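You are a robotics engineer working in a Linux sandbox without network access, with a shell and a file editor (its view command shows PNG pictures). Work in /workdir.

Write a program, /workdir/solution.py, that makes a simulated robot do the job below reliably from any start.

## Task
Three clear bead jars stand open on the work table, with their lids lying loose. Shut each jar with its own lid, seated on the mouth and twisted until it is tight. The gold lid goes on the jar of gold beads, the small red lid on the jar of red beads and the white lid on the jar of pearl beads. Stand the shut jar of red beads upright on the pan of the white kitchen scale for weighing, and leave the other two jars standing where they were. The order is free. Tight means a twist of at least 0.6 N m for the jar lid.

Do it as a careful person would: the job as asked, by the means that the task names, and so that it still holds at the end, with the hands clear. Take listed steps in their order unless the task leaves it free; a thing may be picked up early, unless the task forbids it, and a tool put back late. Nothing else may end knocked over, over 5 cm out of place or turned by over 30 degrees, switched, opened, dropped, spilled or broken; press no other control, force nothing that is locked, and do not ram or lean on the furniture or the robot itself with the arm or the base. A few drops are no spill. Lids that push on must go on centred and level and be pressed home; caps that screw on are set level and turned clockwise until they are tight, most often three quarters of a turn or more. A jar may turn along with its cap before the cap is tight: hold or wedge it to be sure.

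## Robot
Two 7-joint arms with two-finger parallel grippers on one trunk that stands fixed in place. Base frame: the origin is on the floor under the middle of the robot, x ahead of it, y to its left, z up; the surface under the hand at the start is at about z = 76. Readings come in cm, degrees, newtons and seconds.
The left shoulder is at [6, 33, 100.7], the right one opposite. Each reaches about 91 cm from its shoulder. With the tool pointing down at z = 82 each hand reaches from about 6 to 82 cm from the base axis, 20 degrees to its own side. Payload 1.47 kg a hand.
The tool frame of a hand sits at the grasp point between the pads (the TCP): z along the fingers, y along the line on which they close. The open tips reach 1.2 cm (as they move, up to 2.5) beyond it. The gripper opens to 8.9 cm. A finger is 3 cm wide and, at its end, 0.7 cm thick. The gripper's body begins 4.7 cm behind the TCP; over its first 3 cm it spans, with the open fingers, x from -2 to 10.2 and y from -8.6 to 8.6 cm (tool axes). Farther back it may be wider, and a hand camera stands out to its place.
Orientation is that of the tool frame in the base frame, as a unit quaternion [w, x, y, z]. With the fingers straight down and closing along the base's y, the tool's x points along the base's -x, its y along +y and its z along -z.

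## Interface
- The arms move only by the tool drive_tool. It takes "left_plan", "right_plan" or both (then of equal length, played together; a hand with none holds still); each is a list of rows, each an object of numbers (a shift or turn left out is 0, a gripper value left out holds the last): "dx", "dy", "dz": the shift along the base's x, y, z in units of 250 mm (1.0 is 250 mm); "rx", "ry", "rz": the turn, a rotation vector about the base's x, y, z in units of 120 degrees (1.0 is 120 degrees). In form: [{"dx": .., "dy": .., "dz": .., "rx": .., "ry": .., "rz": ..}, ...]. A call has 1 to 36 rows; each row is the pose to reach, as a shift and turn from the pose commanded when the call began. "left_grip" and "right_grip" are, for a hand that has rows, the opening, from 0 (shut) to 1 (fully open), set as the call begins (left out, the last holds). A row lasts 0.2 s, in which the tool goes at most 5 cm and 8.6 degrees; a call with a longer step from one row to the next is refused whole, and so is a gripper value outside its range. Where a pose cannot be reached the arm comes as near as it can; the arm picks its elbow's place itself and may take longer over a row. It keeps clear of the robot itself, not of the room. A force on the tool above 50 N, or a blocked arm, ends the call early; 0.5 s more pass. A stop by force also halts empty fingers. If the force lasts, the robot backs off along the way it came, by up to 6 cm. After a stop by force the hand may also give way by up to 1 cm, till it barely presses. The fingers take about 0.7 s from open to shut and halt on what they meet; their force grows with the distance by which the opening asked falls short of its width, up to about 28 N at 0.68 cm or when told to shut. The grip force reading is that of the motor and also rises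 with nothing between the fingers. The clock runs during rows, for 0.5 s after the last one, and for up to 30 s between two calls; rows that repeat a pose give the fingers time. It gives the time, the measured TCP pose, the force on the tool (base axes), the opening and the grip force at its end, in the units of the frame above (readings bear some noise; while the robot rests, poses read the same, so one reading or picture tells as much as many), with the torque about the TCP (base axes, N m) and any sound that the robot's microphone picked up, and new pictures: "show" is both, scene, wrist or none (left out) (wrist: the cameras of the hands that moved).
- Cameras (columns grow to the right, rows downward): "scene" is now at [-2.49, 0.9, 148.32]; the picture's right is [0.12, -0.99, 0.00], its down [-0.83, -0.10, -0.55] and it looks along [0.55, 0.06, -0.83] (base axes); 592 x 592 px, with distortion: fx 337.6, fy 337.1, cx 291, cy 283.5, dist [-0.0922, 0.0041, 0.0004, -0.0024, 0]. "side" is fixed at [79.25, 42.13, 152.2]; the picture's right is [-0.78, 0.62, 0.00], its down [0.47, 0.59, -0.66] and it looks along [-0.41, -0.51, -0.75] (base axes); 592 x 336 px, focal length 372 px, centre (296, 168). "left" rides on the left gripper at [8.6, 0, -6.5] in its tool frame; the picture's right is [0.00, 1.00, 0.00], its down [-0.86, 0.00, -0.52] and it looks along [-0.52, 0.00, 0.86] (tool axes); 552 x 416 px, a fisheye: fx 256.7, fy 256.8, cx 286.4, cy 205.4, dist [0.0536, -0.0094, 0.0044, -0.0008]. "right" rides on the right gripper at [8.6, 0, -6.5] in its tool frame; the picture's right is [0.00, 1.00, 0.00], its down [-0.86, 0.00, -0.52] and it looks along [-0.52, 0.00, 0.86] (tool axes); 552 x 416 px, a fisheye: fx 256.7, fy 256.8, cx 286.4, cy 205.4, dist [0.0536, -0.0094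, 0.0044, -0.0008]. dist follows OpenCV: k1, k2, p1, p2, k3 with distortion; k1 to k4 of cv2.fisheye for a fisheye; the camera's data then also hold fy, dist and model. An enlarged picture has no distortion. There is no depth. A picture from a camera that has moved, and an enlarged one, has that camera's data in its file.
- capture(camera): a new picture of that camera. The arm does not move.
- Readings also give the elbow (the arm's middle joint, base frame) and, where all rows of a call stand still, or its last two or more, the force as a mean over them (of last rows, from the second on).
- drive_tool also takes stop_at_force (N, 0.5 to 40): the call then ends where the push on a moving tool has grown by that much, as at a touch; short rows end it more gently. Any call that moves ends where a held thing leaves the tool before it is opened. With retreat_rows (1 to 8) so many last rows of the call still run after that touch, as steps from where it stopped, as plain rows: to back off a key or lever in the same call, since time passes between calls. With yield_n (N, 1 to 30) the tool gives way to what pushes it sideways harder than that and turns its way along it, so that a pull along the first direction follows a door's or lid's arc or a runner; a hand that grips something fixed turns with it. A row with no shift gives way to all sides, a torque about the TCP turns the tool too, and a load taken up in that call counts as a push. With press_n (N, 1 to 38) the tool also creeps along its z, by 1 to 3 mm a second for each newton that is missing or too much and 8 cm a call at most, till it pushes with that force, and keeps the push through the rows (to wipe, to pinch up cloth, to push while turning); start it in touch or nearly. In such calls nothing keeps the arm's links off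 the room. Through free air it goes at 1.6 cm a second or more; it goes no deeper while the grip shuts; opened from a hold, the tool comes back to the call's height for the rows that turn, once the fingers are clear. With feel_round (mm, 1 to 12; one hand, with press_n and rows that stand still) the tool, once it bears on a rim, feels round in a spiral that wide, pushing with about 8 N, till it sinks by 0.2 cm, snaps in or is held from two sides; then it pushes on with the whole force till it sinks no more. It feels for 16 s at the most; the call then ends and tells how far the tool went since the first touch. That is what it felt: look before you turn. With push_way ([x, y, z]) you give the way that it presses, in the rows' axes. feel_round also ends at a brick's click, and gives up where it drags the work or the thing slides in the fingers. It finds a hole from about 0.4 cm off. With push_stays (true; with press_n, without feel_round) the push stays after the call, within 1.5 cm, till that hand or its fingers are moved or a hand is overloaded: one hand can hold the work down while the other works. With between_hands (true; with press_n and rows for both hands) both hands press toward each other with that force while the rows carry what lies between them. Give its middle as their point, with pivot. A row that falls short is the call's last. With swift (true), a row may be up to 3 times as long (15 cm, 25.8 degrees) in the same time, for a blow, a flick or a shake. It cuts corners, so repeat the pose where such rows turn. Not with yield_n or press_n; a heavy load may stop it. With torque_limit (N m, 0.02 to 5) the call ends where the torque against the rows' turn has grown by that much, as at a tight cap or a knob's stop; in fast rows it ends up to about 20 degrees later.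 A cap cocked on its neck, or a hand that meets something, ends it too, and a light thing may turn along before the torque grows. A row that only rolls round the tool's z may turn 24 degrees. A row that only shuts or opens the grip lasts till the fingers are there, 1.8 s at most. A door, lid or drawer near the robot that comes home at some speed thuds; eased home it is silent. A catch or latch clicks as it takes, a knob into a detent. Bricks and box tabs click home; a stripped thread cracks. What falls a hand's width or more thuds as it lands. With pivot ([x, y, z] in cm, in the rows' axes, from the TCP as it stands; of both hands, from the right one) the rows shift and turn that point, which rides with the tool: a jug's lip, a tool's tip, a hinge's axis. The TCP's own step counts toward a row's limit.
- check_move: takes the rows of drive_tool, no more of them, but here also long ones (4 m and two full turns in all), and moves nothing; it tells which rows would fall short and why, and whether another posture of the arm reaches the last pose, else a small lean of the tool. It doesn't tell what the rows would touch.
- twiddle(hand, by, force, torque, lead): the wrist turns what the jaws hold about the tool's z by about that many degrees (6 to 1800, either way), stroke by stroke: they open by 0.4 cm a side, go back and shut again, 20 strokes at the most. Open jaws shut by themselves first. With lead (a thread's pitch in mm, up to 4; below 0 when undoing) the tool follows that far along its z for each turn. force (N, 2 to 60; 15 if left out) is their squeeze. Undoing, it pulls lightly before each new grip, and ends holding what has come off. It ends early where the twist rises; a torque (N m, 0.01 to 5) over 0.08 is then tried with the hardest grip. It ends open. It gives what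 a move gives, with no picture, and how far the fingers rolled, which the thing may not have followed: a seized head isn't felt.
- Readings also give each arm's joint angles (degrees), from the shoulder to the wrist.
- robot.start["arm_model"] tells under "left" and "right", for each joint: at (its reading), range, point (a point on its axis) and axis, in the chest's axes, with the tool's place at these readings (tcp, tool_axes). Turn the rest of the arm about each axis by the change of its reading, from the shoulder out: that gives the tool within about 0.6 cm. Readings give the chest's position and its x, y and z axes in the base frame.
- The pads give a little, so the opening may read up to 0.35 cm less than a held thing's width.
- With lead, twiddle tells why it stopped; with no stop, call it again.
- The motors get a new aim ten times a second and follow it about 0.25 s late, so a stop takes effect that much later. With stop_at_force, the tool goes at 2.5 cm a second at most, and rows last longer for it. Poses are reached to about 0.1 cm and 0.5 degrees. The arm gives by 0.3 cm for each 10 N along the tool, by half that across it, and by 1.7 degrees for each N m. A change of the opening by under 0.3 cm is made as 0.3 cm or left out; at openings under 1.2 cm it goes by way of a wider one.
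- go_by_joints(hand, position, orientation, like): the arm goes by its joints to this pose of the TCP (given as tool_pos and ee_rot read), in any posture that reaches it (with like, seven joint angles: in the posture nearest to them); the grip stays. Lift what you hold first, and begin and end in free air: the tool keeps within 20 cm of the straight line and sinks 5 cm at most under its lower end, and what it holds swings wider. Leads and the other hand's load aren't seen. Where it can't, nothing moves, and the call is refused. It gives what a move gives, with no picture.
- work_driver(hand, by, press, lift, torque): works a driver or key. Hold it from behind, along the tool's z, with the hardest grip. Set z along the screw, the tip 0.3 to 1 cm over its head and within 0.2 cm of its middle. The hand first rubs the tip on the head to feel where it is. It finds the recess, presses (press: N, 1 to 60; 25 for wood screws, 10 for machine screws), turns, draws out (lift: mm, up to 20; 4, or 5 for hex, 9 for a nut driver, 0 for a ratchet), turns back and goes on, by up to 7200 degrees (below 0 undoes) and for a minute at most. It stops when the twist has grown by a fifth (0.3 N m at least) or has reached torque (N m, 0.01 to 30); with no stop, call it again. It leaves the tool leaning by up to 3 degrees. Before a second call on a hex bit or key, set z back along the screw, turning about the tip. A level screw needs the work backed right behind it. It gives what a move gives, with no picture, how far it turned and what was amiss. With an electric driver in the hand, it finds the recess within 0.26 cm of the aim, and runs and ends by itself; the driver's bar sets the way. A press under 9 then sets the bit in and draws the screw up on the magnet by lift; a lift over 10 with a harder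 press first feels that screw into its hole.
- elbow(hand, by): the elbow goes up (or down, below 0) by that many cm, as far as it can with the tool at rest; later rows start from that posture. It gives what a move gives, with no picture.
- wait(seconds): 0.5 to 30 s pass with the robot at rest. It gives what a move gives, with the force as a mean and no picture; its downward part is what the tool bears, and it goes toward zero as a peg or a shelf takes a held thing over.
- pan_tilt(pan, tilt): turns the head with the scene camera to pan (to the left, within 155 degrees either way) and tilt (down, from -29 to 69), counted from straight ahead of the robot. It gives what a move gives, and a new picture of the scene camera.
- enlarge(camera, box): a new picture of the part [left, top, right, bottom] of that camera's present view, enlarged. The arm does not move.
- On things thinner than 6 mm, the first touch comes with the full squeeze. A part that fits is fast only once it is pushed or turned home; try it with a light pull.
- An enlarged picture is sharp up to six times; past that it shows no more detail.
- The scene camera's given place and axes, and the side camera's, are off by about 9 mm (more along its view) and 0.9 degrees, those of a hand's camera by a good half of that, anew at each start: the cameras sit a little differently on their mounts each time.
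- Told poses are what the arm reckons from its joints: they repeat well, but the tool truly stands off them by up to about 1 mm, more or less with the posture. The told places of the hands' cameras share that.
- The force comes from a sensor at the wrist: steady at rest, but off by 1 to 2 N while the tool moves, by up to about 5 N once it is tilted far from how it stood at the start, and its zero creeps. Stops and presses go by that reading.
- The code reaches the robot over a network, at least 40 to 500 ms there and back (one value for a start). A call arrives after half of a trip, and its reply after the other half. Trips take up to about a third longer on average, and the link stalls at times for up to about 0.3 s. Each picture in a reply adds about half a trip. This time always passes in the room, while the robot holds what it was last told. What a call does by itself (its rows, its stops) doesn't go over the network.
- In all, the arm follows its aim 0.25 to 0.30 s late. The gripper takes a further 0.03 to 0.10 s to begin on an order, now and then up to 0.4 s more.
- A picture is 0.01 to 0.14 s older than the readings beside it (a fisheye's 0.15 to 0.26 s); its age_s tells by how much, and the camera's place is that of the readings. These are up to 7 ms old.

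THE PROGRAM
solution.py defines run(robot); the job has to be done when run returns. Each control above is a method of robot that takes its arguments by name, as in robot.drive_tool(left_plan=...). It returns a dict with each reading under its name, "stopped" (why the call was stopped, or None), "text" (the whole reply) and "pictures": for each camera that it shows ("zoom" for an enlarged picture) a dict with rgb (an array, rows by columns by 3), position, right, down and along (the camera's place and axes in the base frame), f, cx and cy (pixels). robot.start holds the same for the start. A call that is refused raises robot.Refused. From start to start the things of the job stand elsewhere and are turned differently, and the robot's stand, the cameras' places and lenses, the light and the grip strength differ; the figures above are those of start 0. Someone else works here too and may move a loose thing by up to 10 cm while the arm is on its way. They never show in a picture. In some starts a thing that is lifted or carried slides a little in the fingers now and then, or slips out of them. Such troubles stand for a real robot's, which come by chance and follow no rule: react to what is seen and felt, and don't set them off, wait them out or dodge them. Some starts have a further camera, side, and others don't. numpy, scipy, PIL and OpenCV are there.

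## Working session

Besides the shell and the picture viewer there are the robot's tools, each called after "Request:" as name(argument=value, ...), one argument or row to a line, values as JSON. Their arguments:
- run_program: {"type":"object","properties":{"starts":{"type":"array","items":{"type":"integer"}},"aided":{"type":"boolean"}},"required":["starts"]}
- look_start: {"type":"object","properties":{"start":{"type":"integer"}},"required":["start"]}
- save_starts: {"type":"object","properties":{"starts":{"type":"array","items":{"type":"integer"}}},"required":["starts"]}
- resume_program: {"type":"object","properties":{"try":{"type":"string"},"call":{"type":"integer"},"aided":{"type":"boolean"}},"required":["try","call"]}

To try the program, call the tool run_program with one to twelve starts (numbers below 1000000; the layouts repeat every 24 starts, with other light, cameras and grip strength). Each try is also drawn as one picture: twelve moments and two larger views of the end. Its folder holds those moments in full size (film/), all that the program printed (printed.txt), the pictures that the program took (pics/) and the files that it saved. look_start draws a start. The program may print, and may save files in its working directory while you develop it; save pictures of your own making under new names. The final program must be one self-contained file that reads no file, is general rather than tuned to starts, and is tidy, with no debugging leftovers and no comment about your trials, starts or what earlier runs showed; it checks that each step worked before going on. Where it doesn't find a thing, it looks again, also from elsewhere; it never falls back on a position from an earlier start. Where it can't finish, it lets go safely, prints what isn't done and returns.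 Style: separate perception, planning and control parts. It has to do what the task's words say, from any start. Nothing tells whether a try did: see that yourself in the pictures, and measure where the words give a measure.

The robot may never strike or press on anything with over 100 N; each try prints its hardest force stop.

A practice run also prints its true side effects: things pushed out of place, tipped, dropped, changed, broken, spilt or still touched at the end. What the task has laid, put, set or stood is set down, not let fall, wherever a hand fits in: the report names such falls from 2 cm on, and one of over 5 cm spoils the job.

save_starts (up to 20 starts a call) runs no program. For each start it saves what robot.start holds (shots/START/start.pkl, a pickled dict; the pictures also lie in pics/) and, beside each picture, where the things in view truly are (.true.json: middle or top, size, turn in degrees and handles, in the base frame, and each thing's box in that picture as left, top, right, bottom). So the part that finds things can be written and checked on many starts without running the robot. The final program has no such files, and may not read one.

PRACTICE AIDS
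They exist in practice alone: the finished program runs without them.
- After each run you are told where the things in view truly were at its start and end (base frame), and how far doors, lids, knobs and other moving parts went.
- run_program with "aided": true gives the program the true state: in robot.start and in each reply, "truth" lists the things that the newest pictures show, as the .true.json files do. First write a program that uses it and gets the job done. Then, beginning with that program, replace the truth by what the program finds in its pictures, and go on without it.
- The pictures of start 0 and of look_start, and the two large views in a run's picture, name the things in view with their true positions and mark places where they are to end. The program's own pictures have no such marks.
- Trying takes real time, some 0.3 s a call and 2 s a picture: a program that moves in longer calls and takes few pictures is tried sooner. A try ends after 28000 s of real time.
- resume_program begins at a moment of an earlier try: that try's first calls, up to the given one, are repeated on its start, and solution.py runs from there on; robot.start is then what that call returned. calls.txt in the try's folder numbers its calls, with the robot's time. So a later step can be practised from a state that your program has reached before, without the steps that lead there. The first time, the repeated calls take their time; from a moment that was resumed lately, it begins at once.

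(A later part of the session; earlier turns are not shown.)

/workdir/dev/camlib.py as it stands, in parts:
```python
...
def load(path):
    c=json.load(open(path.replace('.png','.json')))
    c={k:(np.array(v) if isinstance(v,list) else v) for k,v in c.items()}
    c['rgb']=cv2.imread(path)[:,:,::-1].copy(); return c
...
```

View /tmp/m.png

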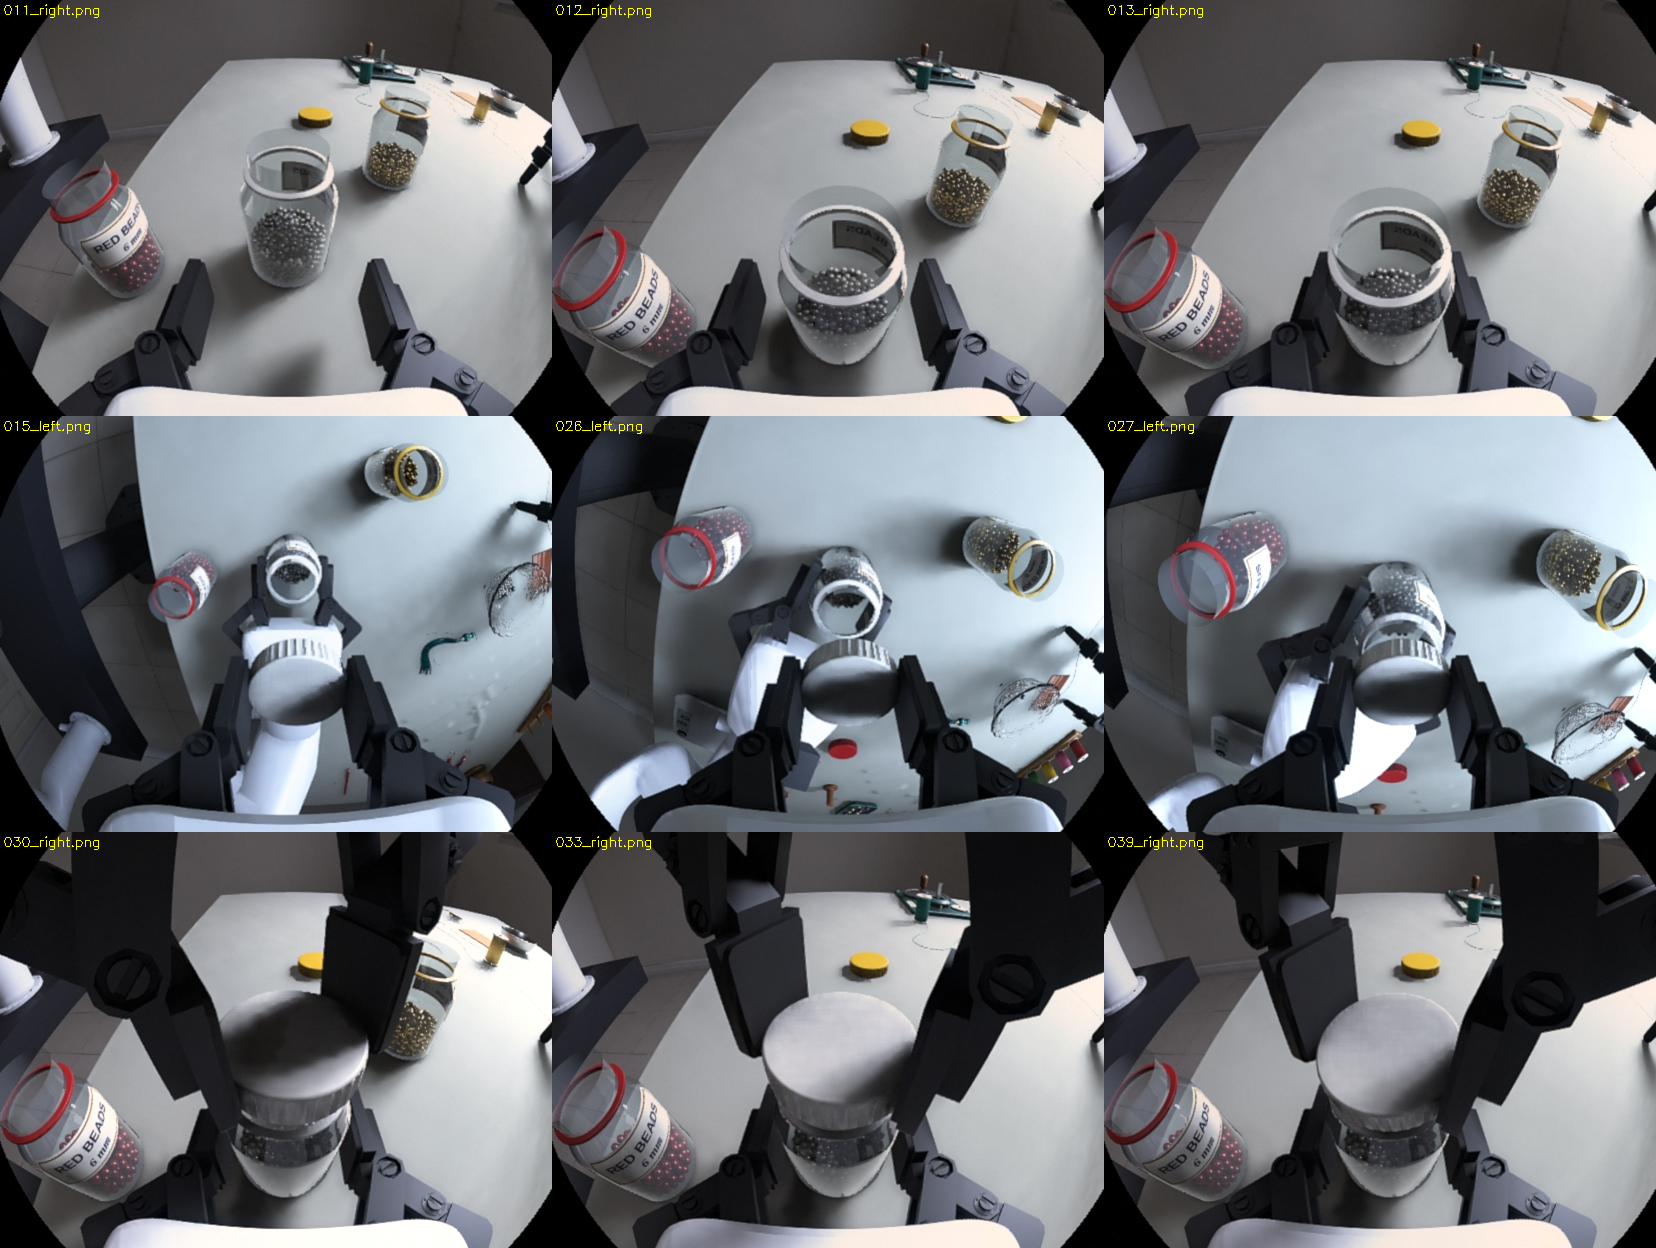

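```bash
cd /workdir; ls; ls dev runs; cat dev/kin.py dev/base.py dev/e9.py
```

```text
dev
pics
runs
shots
solution.py
start0
dev:
base.py
camlib.py
e1.py
e2.py
e3.py
e4.py
e5.py
e6.py
e7.py
e8.py
e9.py
kin.py
layouts.py
montage.py

runs:
003_start0
004_start0
005_start0
006_start2
007_start2
008_start2
009_start2
010_start2
011_start3
011_start8
import numpy as np
from scipy.spatial.transform import Rotation as Rot

def quat_to_mat(q): return Rot.from_quat([q[1],q[2],q[3],q[0]]).as_matrix()
def mat_to_quat(R):
    x,y,z,w=Rot.from_matrix(R).as_quat(); return [float(w),float(x),float(y),float(z)]
def rotvec(R): return Rot.from_matrix(R).as_rotvec()
def rot(axis,deg):
    a=np.asarray(axis,float); return Rot.from_rotvec(a/np.linalg.norm(a)*np.radians(deg)).as_matrix()
def tool_frame(heading,pitch):
    """fingers point along heading (deg), pitch deg below the horizontal; camera on top/ahead"""
    h,p=np.radians(heading),np.radians(pitch)
    z=np.array([np.cos(h)*np.cos(p),np.sin(h)*np.cos(p),-np.sin(p)])
    x=np.array([np.cos(h)*np.sin(p),np.sin(h)*np.sin(p),np.cos(p)])
    return np.column_stack([x,np.cross(z,x),z])
def down_frame(cam_az): return tool_frame(cam_az,90)

class Chain:
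    def __init__(s,m,chest):
        s.q0=np.array(m['at'],float); s.lim=np.array(m['range'],float)
        s.pts=np.array(m['point'],float)+chest; s.ax=np.array(m['axis'],float)
        s.ax/=np.linalg.norm(s.ax,axis=1)[:,None]
        s.tcp=np.array(m['tcp'],float)+chest
        u,_,v=np.linalg.svd(np.array(m['tool_axes'],float).T); s.R0=u@v
    def fk(s,q):
        R=np.eye(3); t=np.zeros(3); P=[];A=[];Rs=[]
        for i in range(7):
            p=R@s.pts[i]+t; a=R@s.ax[i]; P.append(p);A.append(a)
            Ri=Rot.from_rotvec(a*np.radians(q[i]-s.q0[i])).as_matrix()
            R=Ri@R; t=Ri@(t-p)+p
        return R@s.tcp+t,R@s.R0,np.array(P),np.array(A)
    def ik(s,p,R,q,iters=80):
        q=np.array(q,float)
        for _ in range(iters):
            pp,RR,P,A=s.fk(q)
            e=np.r_[p-pp,30*rotvec(R@RR.T)]
            if np.linalg.norm(e)<0.02: return q
            J=np.vstack([np.cross(A,pp-P).T,30*A.T])
            n=np.linalg.norm(e); e*=min(1,10/n)
            dq=J.T@np.linalg.solve(J@J.T+4*np.eye(6),e)
            q=np.clip(q+np.degrees(dq),s.lim[:,0]+3,s.lim[:,1]-3)
        return None

class Bot:
    def __init__(s,robot):
        s.r=robot; s.last=robot.start
        s.truth={}
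        s.note(robot.start)
    def note(s,rep):
        if 'left_tool_pos' in rep: s.last=rep
        return rep
    def pose(s,h): return np.array(s.last[h+'_tool_pos'],float),quat_to_mat(s.last[h+'_ee_rot'])
    def q(s,h): return np.array(s.last[h+'_joint angles'],float)
    def rows(s,h,p=None,R=None,step=4.0,turn=8.0,hold=0):
        p0,R0=s.pose(h)
        d=np.zeros(3) if p is None else np.asarray(p,float)-p0
        w=np.zeros(3) if R is None else np.degrees(rotvec(R@R0.T))
        n=max(1,int(np.ceil(max(np.linalg.norm(d)/step,np.linalg.norm(w)/turn))))
        return [row(d*k/n,w*k/n) for k in range(1,n+1)]+[row(d,w)]*hold
    def move(s,h,p=None,R=None,grip=None,step=4.0,turn=8.0,hold=0,**kw):
        rows=s.rows(h,p,R,step,turn,hold)
        if grip is not None: kw[h+'_grip']=grip
        kw[h+'_plan']=rows
        return s.note(s.r.drive_tool(**kw))
    def rel(s,h,d=(0,0,0),w=(0,0,0),n=1,hold=0,grip=None,**kw):
        d=np.array(d,float);w=np.array(w,float)
        kw[h+'_plan']=[row(d*k/n,w*k/n) for k in range(1,n+1)]+[row(d,w)]*hold
        if grip is not None: kw[h+'_grip']=grip
        return s.note(s.r.drive_tool(**kw))
    def joints(s,h,p,R,like=None):
        kw={} if like is None else {'like':[float(x) for x in like]}
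        return s.note(s.r.go_by_joints(hand=h,position=[float(x) for x in p],orientation=mat_to_quat(R),**kw))
def row(d,w):
    return dict(dx=float(d[0]/25),dy=float(d[1]/25),dz=float(d[2]/25),rx=float(w[0]/120),ry=float(w[1]/120),rz=float(w[2]/120))
def brief(tag,r,h):
    print(tag,'t',r['t'],'pos',r[h+'_tool_pos'],'rot',r[h+'_ee_rot'],'F',r[h+'_wrist_force'],'T',r[h+'_wrist_torque'],'w',r[h+'_grip_width'],'ff',r[h+'_finger_force'],'q',r[h+'_joint angles'],'stopped',r['stopped'])
def lidtruth(r,near):
    out=[]
    for t in r.get('truth',[]):
        if 'jar' in t['name'] and np.hypot(t['centre'][0]-near[0],t['centre'][1]-near[1])<3: out.append((t['name'],t['centre'],t['yaw'],t['tilt'],t['foot_top_z']))
    return out
def short(tag,r,h):
    R=quat_to_mat(r[h+'_ee_rot']); az=np.degrees(np.arctan2(R[1,0],R[0,0]))
    print(tag,'t',r['t'],r[h+'_tool_pos'],'az %.1f'%az,'F',r[h+'_wrist_force'],'T',r[h+'_wrist_torque'],'w',r[h+'_grip_width'],'ff',r[h+'_finger_force'],'|',(r['stopped'] or '')[:150], [l for l in r['text'].split('\n') if 'sound' in l or 'hear' in l])

SH={'left':np.array([6,33.]),'right':np.array([6,-33.])}
def cur5(b,h):
    p,R=b.pose(h); y=R[:,1]; head=np.degrees(np.arctan2(-y[0],y[1]))+180
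    hd=np.array([np.cos(np.radians(head)),np.sin(np.radians(head)),0])
    pitch=np.degrees(np.arctan2(-R[2,2],R[:,2]@hd))
    return unwrap(h,np.r_[p,head,pitch])
def unwrap(h,P):
    P=np.array(P,float); d=P[:2]-SH[h]; rho=np.degrees(np.arctan2(d[1],d[0]))
    P[3]=rho+(P[3]-rho+180)%360-180; return P
def go(b,goals,grip=None,show=None):
    A={h:cur5(b,h) for h in goals}; B={h:unwrap(h,goals[h]) for h in goals}
    n=max(int(np.ceil(max(np.linalg.norm(B[h][:3]-A[h][:3])/4.5,np.linalg.norm(B[h][3:]-A[h][3:])/8.0,1))) for h in goals)
    for s in range(0,n,34):
        kw={}
        for h in goals:
            p0,R0=b.pose(h); rows=[]
            for k in range(s+1,min(n,s+34)+1):
                P=A[h]+(B[h]-A[h])*k/n
                rows.append(row(P[:3]-p0,np.degrees(rotvec(tool_frame(P[3],P[4])@R0.T))))
            kw[h+'_plan']=rows+[rows[-1]]
            if grip is not None: kw[h+'_grip']=grip
        if show and s+34>=n: kw['show']=show
        r=b.note(robot_.drive_tool(**kw))
    return r
def run(robot):
    global robot_; robot_=robot
    import json
    np.set_printoptions(suppress=True,precision=2)
    b=Bot(robot); log=[]
    def rec(tag,r):
        print(tag,r['t'],cur5(b,'left'),b.q('left'),cur5(b,'right'),b.q('right'),r['stopped'])
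        log.append({k:v for k,v in r.items() if k not in('pictures','text')})
    rec('start',robot.start)
    r=go(b,{'left':[38,46,106,-120,90],'right':[38,-46,106,120,90]},grip=0.1); rec('aside',r)
    r=robot.pan_tilt(pan=0,tilt=48); rec('scene',r)
    robot.enlarge(camera='scene',box=[130,180,330,380]); robot.enlarge(camera='scene',box=[270,180,470,380])
    r=go(b,{'left':[52,20,102,-170,90],'right':[52,-20,102,170,90]},show='wrist'); rec('L1',r)
    r=go(b,{'left':[60,20,102,-70,90],'right':[60,-20,102,70,90]},show='wrist'); rec('L2',r)
    r=go(b,{'left':[60,16,102,100,90],'right':[60,-16,102,-100,90]},show='wrist'); rec('L3',r)
    json.dump(log,open('log.json','w'),default=lambda o:o.tolist())
```

```bash
cd /workdir; cat dev/camlib.py dev/montage.py dev/layouts.py; ls runs/011_start8/pics runs/011_start3/pics runs/011_start8; python3 dev/montage.py /tmp/m1.png 3 1.0 runs/011_start8/pics/005_left.png runs/011_start8/pics/006_left.png runs/011_start8/pics/008_left.png runs/011_start8/pics/005_right.png runs/011_start8/pics/006_right.png runs/011_start8/pics/008_right.png
```

```text
import json,numpy as np,cv2
def load(path):
    c=json.load(open(path.replace('.png','.json')))
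    c={k:(np.array(v) if isinstance(v,list) else v) for k,v in c.items()}
    c['rgb']=cv2.imread(path)[:,:,::-1].copy(); return c
def project(c,P):
    d=np.asarray(P,float)-c['position']; X,Y,Z=d@c['right'],d@c['down'],d@c['along']
    m=c.get('model')
    if m=='fisheye':
        r=np.hypot(X,Y); th=np.arctan2(r,Z); k=c['dist']; t2=th*th
        s=th*(1+t2*(k[0]+t2*(k[1]+t2*(k[2]+t2*k[3]))))/np.maximum(r,1e-9); x,y=X*s,Y*s
    else:
        x,y=X/Z,Y/Z
        if m=='radial':
            k1,k2,p1,p2,k3=c['dist']; r2=x*x+y*y; s=1+r2*(k1+r2*(k2+r2*k3))
            x,y=x*s+2*p1*x*y+p2*(r2+2*x*x),y*s+p1*(r2+2*y*y)+2*p2*x*y
    return np.stack([c['cx']+c['f']*x,c['cy']+c.get('fy',c['f'])*y],-1)
import sys,cv2,numpy as np
def montage(files,out,cols,scale=1.0,labels=None):
    ims=[cv2.imread(f) if isinstance(f,str) else f for f in files]
    ims=[np.zeros((100,100,3),np.uint8) if i is None else i for i in ims]
    h=max(i.shape[0] for i in ims); w=max(i.shape[1] for i in ims)
    rows=(len(ims)+cols-1)//cols
    M=np.zeros((rows*h,cols*w,3),np.uint8)
    for k,i in enumerate(ims):
        i=i.copy()
        lab=labels[k] if labels else (files[k][-28:] if isinstance(files[k],str) else '')
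        cv2.putText(i,str(lab),(3,14),0,0.45,(0,255,255),1)
        M[(k//cols)*h:(k//cols)*h+i.shape[0],(k%cols)*w:(k%cols)*w+i.shape[1]]=i
    if scale!=1: M=cv2.resize(M,None,fx=scale,fy=scale,interpolation=cv2.INTER_AREA if scale<1 else cv2.INTER_CUBIC)
    cv2.imwrite(out,M)
if __name__=='__main__':
    montage(sys.argv[4:],sys.argv[1],int(sys.argv[2]),float(sys.argv[3]))
import json,glob,pickle,os
for s in range(40):
    th={}
    lids=[]
    for f in glob.glob(f'shots/{s}/pics/*.true.json'):
        for t in json.load(open(f))['things']:
            if t['name']=='jar lid':
                k=tuple(t['centre'][:2])
                if k not in lids: lids.append(k)
            else: th[t['name']]=t
    d=pickle.load(open(f'shots/{s}/start.pkl','rb'))
    g=lambda n: th[n]['centre'][:2] if n in th else None
    print(s,'side' in d['pictures'], 'G',g('gold bead jar'),'R',g('red bead jar'),'P',g('pearl bead jar'),'S',g('kitchen scale'),th.get('kitchen scale',{}).get('yaw'),'lids',sorted(lids), [(k,th[k].get('centre')) for k in th if 'jar' not in k and 'scale' not in k], 'L',d['left_tool_pos'],'R',d['right_tool_pos'])
runs/011_start3/pics:
000_left.json
000_left.png
000_right.json
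000_right.png
000_scene.json
000_scene.png
000_side.json
000_side.png
004_scene.json
004_scene.png
005_zoom.json
005_zoom.png
006_zoom.json
006_zoom.png
007_left.json
007_left.png
007_right.json
007_right.png
008_left.json
008_left.png
008_right.json
008_right.png
010_left.json
010_left.png
010_right.json
010_right.png

runs/011_start8:
calls.txt
film
film.png
log.json
pics
printed.txt
solution.py

runs/011_start8/pics:
000_left.json
000_left.png
000_right.json
000_right.png
000_scene.json
000_scene.png
000_side.json
000_side.png
002_scene.json
002_scene.png
003_zoom.json
003_zoom.png
004_zoom.json
004_zoom.png
005_left.json
005_left.png
005_right.json
005_right.png
006_left.json
006_left.png
006_right.json
006_right.png
008_left.json
008_left.png
008_right.json
008_right.png
```

View /tmp/m1.png

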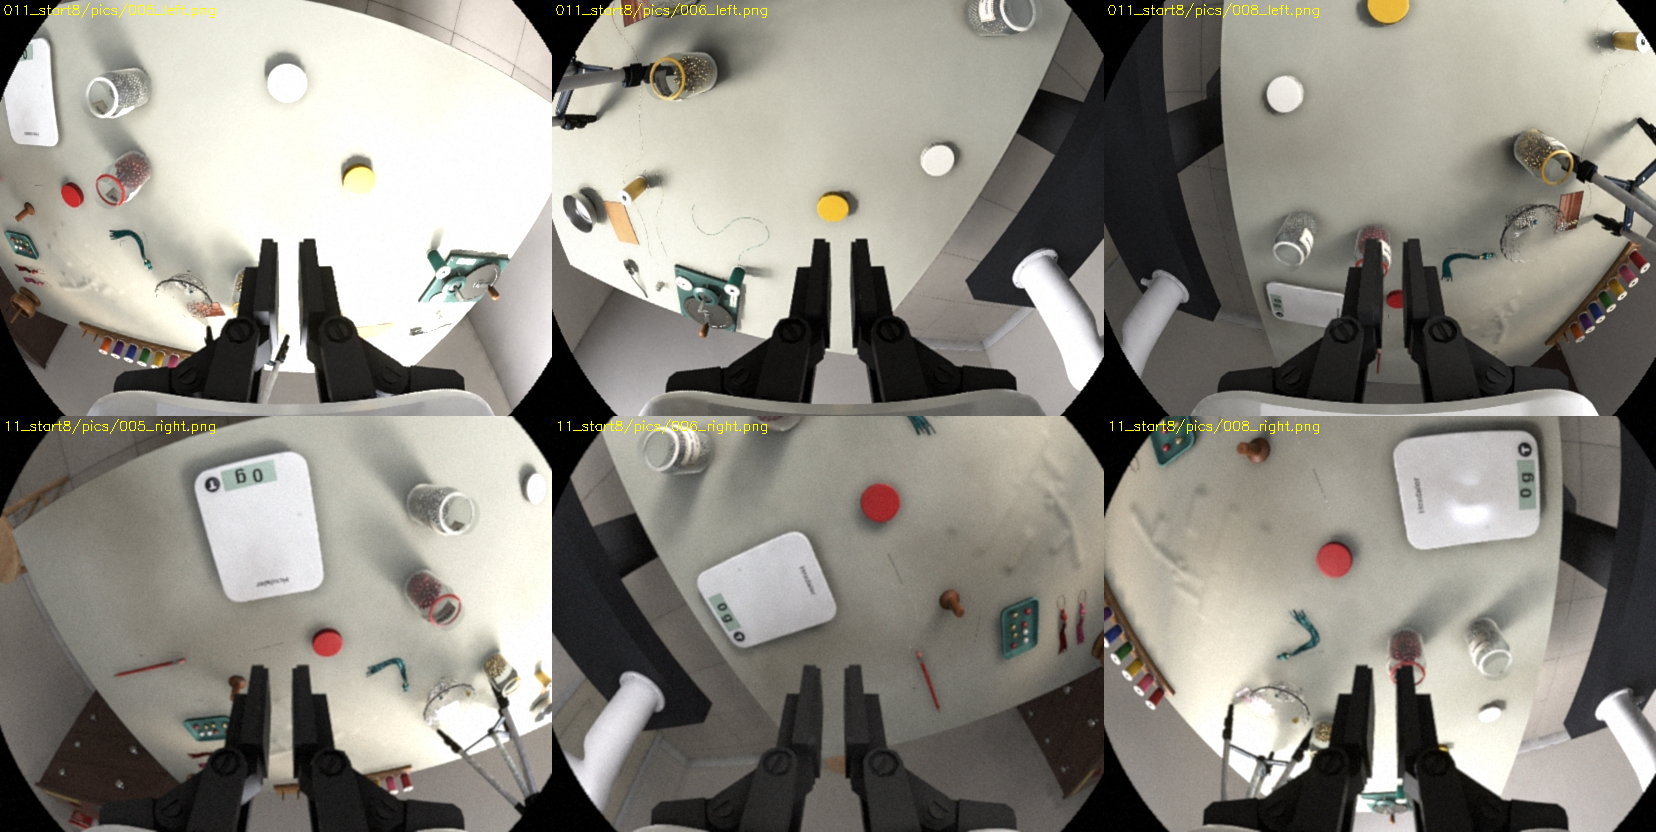

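```bash
cd /workdir; cat runs/011_start8/printed.txt; python3 dev/montage.py /tmp/m2.png 3 1.0 runs/011_start8/pics/002_scene.png runs/011_start8/pics/003_zoom.png runs/011_start8/pics/004_zoom.png runs/011_start3/pics/004_scene.png runs/011_start3/pics/005_zoom.png runs/011_start3/pics/006_zoom.png
```

```text
start 0.0 [  40.92   21.58  104.78 -180.     90.  ] [  77.6  -34.5  -45.5  123.9  -24.1   82.5 -139.1] [ 37.91  -9.9  107.13 180.    90.  ] [  53.6  -17.1  -15.   116.6   -4.5   80.1 -140. ] None
aside 2.7 [  37.99   46.01  105.99 -120.1    90.1 ] [  45.2  -44.8  -46.2  124.7  -30.7   89.8 -111.3] [ 38.   -46.04 105.99 120.1   89.79] [  24.   -33.4  -34.8  125.8  -18.3   83.1 -124. ] None
scene 3.9 [  37.99   46.01  105.99 -120.1    90.1 ] [  45.2  -44.8  -46.2  124.7  -30.7   89.8 -111.3] [ 38.   -46.04 105.99 120.1   89.79] [  24.   -33.4  -34.8  125.8  -18.3   83.1 -124. ] None
L1 7.7 [  51.94   19.98  101.96 -170.02   89.77] [  95.2    0.2  -79.5  108.2    0.3   71.9 -154.4] [ 51.98 -19.98 101.95 170.02  90.  ] [  46.     0.   -30.2  108.3    0.    71.8 -154.1] None
L2 12.1 [ 60.02  20.07 102.11 -70.05  90.06] [ 67.7  36.3 -76.2  86.3  35.3  85.2 -79.1] [ 60.   -19.96 102.06  70.05  90.03] [ 45.6  19.  -38.9  88.2  12.2  77.1 -64.5] None
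L3 17.6 [ 60.07  15.96 101.97 100.23  89.9 ] [ 70.2  58.5 -96.8  80.8  59.3 100.7  84.7] [  59.99  -16.    101.96 -100.23   90.16] [ 66.2  32.5 -67.1  84.4  30.1  82.7  98.8] None
```

View /tmp/m2.png

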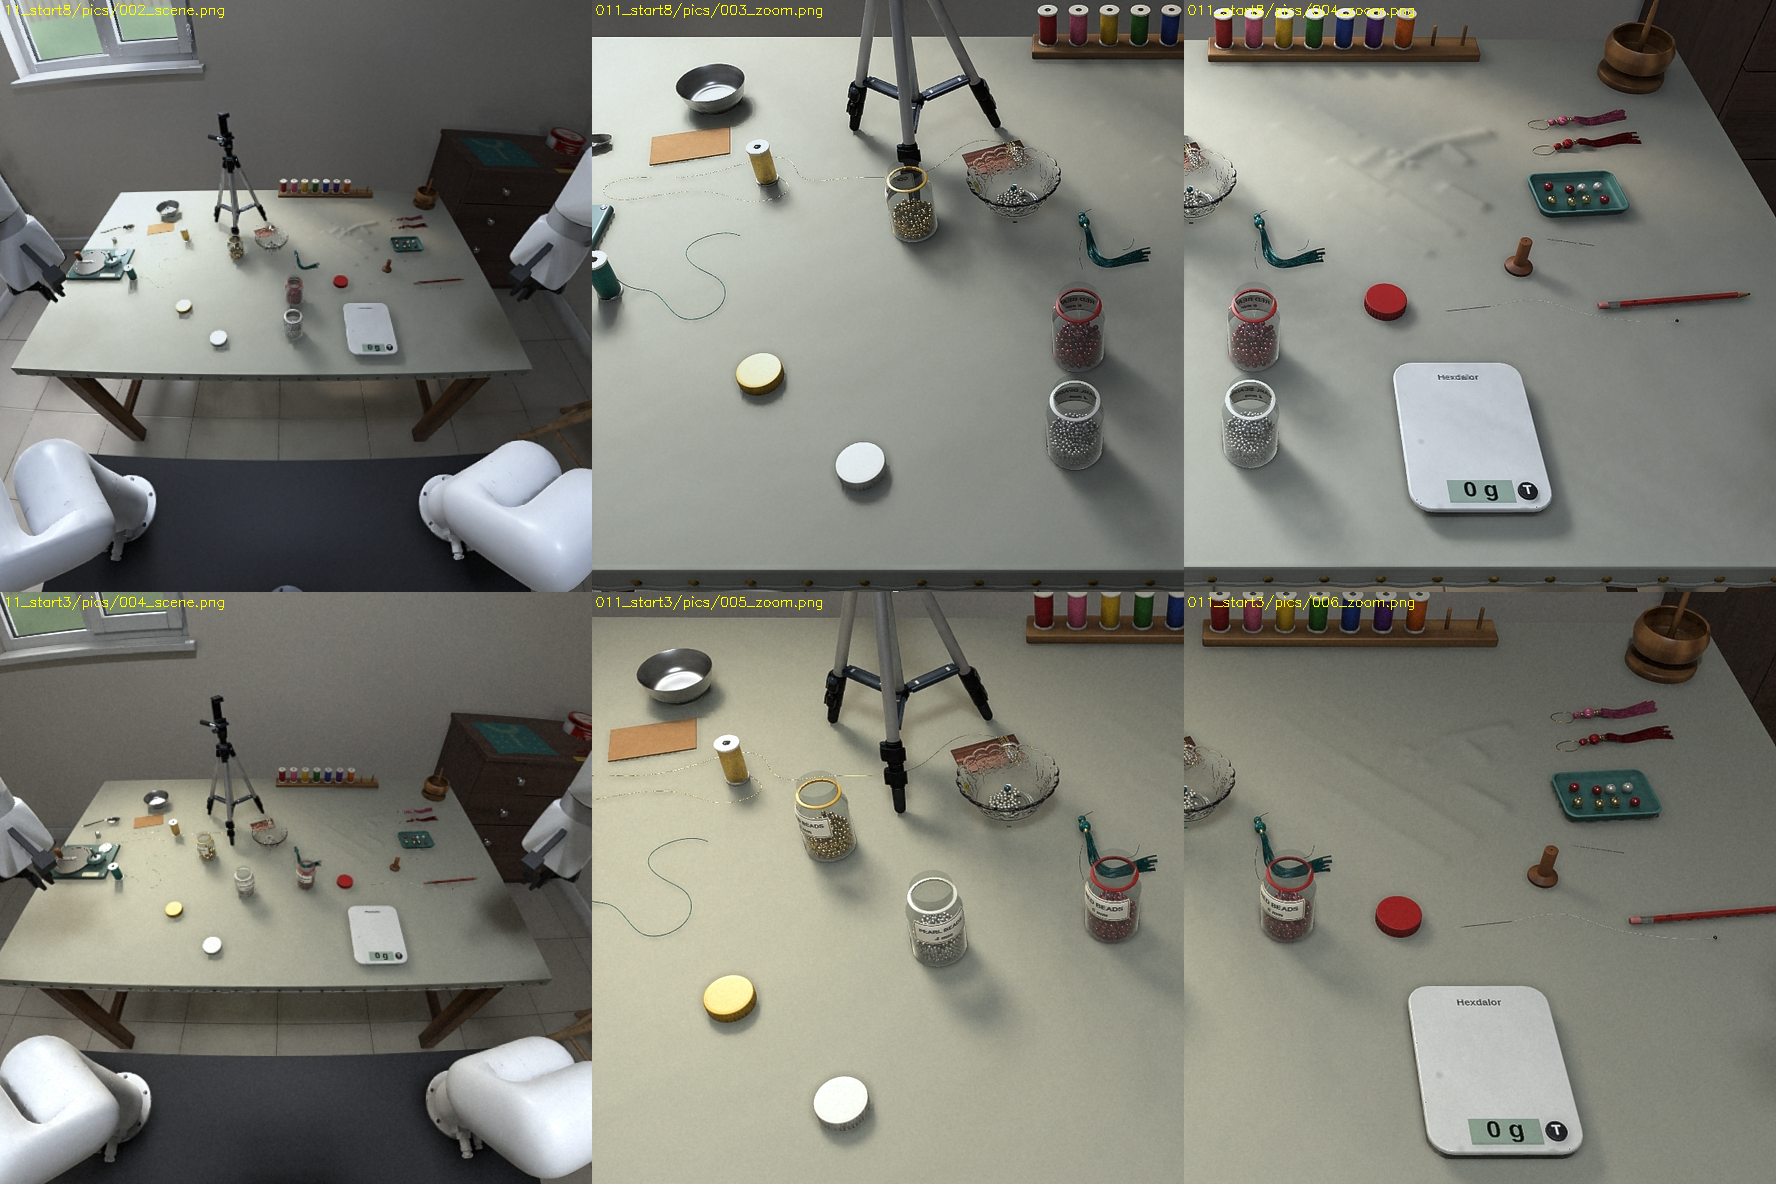

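```bash
cd /workdir; python3 dev/layouts.py | cut -c1-230 | head -24; python3 - <<'E'
import json
L=json.load(open('/workdir/runs/011_start8/log.json'))
for t in L[3]['truth']: print(t)
E
```

```text
0 True G [53.5, 17.1] R [52.7, 1.2] P [49.1, -8.3] S [49.0, -27.0] -90.0 lids [(46.0, 14.0), (57.0, 26.0), (67.0, -21.0)] [] L [36.69, 13.68, 111.81] R [42.81, -17.39, 106.15]
1 True G [55.6, 2.3] R [67.5, -16.9] P [52.5, -6.3] S [49.0, -32.0] -90.0 lids [(46.0, 9.0), (57.0, 21.0), (67.0, -26.0)] [] L [38.56, 6.85, 110.73] R [38.43, -25.7, 109.43]
2 True G [68.5, 18.8] R [46.7, 7.4] P [58.3, 9.0] S [54.0, -22.0] -90.0 lids [(51.0, 19.0), (62.0, 31.0), (72.0, -16.0)] [] L [40.83, 21.87, 106.87] R [44.26, -13.64, 103.95]
3 True G [72.7, 25.0] R [61.5, -4.7] P [58.7, 12.2] S [44.0, -22.0] -90.0 lids [(41.0, 19.0), (62.0, -16.0)] [('needle stand', [68.0, -32.0, 78.1]), ('teal floss reel', [64.0, 50.5, 78.6]), ('teal tassel', [75.1, -2.2, 76.6])] L [
4 True G [43.6, 13.5] R [47.4, 0.3] P [65.7, 11.3] S [54.0, -22.0] -90.0 lids [(51.0, 19.0), (62.0, 31.0)] [] L [38.88, 25.16, 106.95] R [37.54, -11.17, 111.24]
5 True G [64.7, 15.6] R [55.6, -4.3] P [65.0, 0.6] S [59.0, -22.0] -90.0 lids [(56.0, 19.0)] [] L [35.36, 16.86, 109.59] R [42.05, -19.35, 108.71]
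6 True G [58.4, 11.9] R [41.9, -13.2] P [45.2, -4.9] S [44.0, -27.0] -90.0 lids [(41.0, 14.0), (52.0, 26.0)] [] L [37.33, 11.66, 112.52] R [34.66, -18.18, 112.68]
7 True G [74.3, 25.0] R [46.3, -2.9] P [66.8, -0.4] S [54.0, -27.0] -90.0 lids [(51.0, 14.0)] [] L [33.94, 61.69, 110.82] R [37.61, -10.97, 108.33]
8 True G [79.6, 17.9] R [60.2, -1.4] P [48.5, -1.0] S [49.0, -22.0] -90.0 lids [(46.0, 19.0), (57.0, 31.0), (67.0, -16.0)] [] L [40.92, 21.58, 104.78] R [37.91, -9.9, 107.13]
9 True G [50.6, 19.1] R [76.5, -17.4] P [68.4, -5.0] S [59.0, -32.0] -90.0 lids [(56.0, 9.0), (67.0, 21.0)] [] L [44.71, 12.06, 103.37] R [41.64, -20.23, 106.44]
10 True G [59.4, 23.7] R [77.8, 5.1] P [66.4, 7.5] S [59.0, -27.0] -90.0 lids [(56.0, 14.0), (67.0, 26.0), (77.0, -21.0)] [] L [42.23, 18.93, 112.23] R [44.92, -11.24, 103.19]
11 True G [57.9, 25.0] R [80.9, -9.6] P [66.6, -9.5] S None None lids [] [] L [45.0, 66.89, 100.42] R [35.23, -17.2, 110.28]
12 True G [71.1, 9.7] R [72.9, -5.2] P [55.6, -4.8] S [49.0, -32.0] -90.0 lids [(46.0, 9.0), (57.0, 21.0), (67.0, -26.0)] [('tassel floss', [75.4, -14.8, 76.3])] L [35.26, 16.95, 111.1] R [42.25, -18.91, 105.88]
13 True G [49.4, 15.9] R [81.7, -11.4] P [63.9, 8.3] S [54.0, -17.0] -90.0 lids [(51.0, 24.0)] [] L [35.24, 17.06, 110.87] R [36.46, -14.16, 109.02]
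14 True G [67.3, 6.1] R [49.6, -9.5] P [55.8, 2.5] S [54.0, -22.0] -90.0 lids [(51.0, 19.0), (62.0, 31.0)] [] L [42.58, 18.18, 105.87] R [37.3, -11.84, 108.14]
15 True G [64.2, 0.9] R [77.4, -18.2] P [67.0, -9.5] S [59.0, -32.0] -90.0 lids [(56.0, 9.0), (67.0, 21.0)] [] L [45.05, 10.66, 104.78] R [34.04, -19.47, 112.37]
16 True G [81.2, 15.6] R [53.7, -14.2] P [74.9, -3.7] S [64.0, -32.0] -90.0 lids [(61.0, 9.0)] [] L [45.9, 65.69, 107.32] R [42.04, -19.35, 104.54]
17 True G [67.6, 15.8] R [70.2, -12.5] P [60.8, -7.7] S [49.0, -37.0] -90.0 lids [(46.0, 4.0)] [('winder crank', [75.0, 52.3, 78.1]), ('winder spindle', [75.0, 44.0, 78.4]), ('teal floss reel', [69.0, 35.5, 78.6])] L [47.09, 64.24
18 True G [59.5, -2.3] R [64.0, -15.4] P [47.0, 0.4] S [44.0, -32.0] -90.0 lids [(41.0, 9.0), (52.0, 21.0), (62.0, -26.0)] [('needle stand', [68.0, -42.0, 78.1]), ('teal tassel', [75.1, -12.2, 76.6])] L [36.9, 13.12, 108.35] R [42
19 True G [72.2, -10.5] R [43.3, -18.5] P [53.6, -17.2] S [54.0, -37.0] -90.0 lids [(51.0, 4.0), (62.0, 16.0)] [] L [38.15, 8.75, 108.46] R [32.91, -21.18, 113.42]
20 True G [39.4, 2.8] R [67.5, 3.6] P [51.5, 6.7] S [49.0, -27.0] -90.0 lids [(46.0, 14.0), (57.0, 26.0), (67.0, -21.0)] [('needle stand', [73.0, -37.0, 78.1])] L [36.78, 13.39, 109.01] R [42.01, -19.4, 104.35]
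21 True G [56.8, 10.3] R [42.3, -3.9] P [57.1, 1.4] S [44.0, -17.0] -90.0 lids [(41.0, 24.0), (52.0, 36.0), (62.0, -11.0)] [('upper front lock', [79.2, 23.2, 83.1]), ('front tripod leg', [83.2, 23.4, 91.9]), ('front leg section', 
22 True G [56.5, 22.4] R [34.4, 0.0] P [44.7, 4.0] S [44.0, -17.0] -90.0 lids [(41.0, 24.0), (52.0, 36.0), (62.0, -11.0)] [('tassel floss', [70.0, 0.0, 76.3]), ('needle stand', [68.0, -27.0, 78.1]), ('beading thread', [61.1, -32.5
23 True G [69.5, 1.1] R [47.1, -9.3] P [68.8, -7.0] S [54.0, -37.0] -90.0 lids [(51.0, 4.0), (62.0, 16.0)] [] L [45.06, 10.47, 104.65] R [37.74, -26.72, 107.93]
{'name': 'gold bead jar', 'centre': [79.6, 17.9, 80.4], 'size': [5.4, 5.4, 8.8], 'yaw': 149.0, 'tilt': 0, 'foot_top_z': [76.0, 84.8]}
{'name': 'red bead jar', 'centre': [60.2, -1.4, 80.4], 'size': [5.4, 5.4, 8.8], 'yaw': 101.0, 'tilt': 0, 'foot_top_z': [76.0, 84.8]}
{'name': 'pearl bead jar', 'centre': [48.5, -1.0, 80.4], 'size': [5.4, 5.4, 8.8], 'yaw': 83.0, 'tilt': 0, 'foot_top_z': [76.0, 84.8]}
{'name': 'kitchen scale pan', 'top': [50.8, -22.0, 77.8], 'size': [10.6, 9.0], 'yaw': -90.0}
{'name': 'kitchen scale', 'centre': [49.0, -22.0, 76.9], 'size': [13.0, 17.0, 1.8], 'yaw': -90.0, 'tilt': 0, 'foot_top_z': [76.0, 77.8]}
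{'name': 'jar lid', 'centre': [46.0, 19.0, 76.6], 'size': [4.6, 4.6, 1.3], 'yaw': -90.0, 'tilt': 0, 'foot_top_z': [76.0, 77.3]}
{'name': 'kitchen scale tare button', 'centre': [42.3, -26.2, 77.9], 'handles': [[42.3, -26.2, 78.1]], 'moves': 'slides', 'axis': [0.0, 0.0, -1.0], 'now': -0.0, 'shut_open': [0.0, 0.2]}
{'name': 'jar lid', 'centre': [57.0, 31.0, 76.6], 'size': [4.6, 4.6, 1.3], 'yaw': -90.0, 'tilt': 0, 'foot_top_z': [76.0, 77.3]}
{'name': 'jar lid', 'centre': [67.0, -16.0, 76.6], 'size': [4.6, 4.6, 1.3], 'yaw': -90.0, 'tilt': 0, 'foot_top_z': [76.0, 77.3]}
{'name': 'threaded needle', 'centre': [66.5, -25.0, 76.0], 'size': [5.5, 0.1, 0.1], 'yaw': -82.0, 'tilt': 0, 'foot_top_z': [76.0, 76.1]}
{'name': 'beading thread', 'centre': [66.1, -37.5, 76.0], 'corners': [[66.9, -27.8, 76.1], [66.9, -27.8, 76.1], [64.6, -47.3, 76.2], [64.6, -47.3, 76.2]], 'top_z': 76.2}
{'name': 'needle stand', 'centre': [73.0, -32.0, 78.1], 'size': [3.2, 3.2, 4.2], 'yaw': -90.0, 'tilt': 0, 'foot_top_z': [76.0, 80.2]}
{'name': 'upper front lock', 'centre': [84.2, 18.2, 83.1], 'handles': [[84.5, 17.0, 83.0]], 'moves': 'turns', 'axis': [-0.32, -0.01, -0.95], 'pivot': [84.5, 19.4, 82.9], 'now': -0.0, 'shut_open': [0.0, 80.0]}
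{'name': 'tassel floss', 'centre': [74.7, -4.9, 76.2], 'corners': [[78.4, -2.4, 76.8], [75.1, -2.9, 76.2], [74.2, -9.6, 76.1], [74.2, -9.6, 76.1]], 'top_z': 76.8}
{'name': 'tassel floss', 'centre': [74.6, -4.9, 76.1], 'corners': [[78.3, -2.3, 76.7], [75.0, -2.7, 76.1], [74.0, -9.6, 76.1], [74.0, -9.6, 76.1]], 'top_z': 76.7}
{'name': 'tassel floss', 'centre': [74.7, -4.7, 76.3], 'corners': [[78.3, -2.3, 77.0], [75.5, -2.7, 76.2], [73.1, -5.8, 76.1], [74.1, -9.2, 76.2]], 'top_z': 77.0}
```

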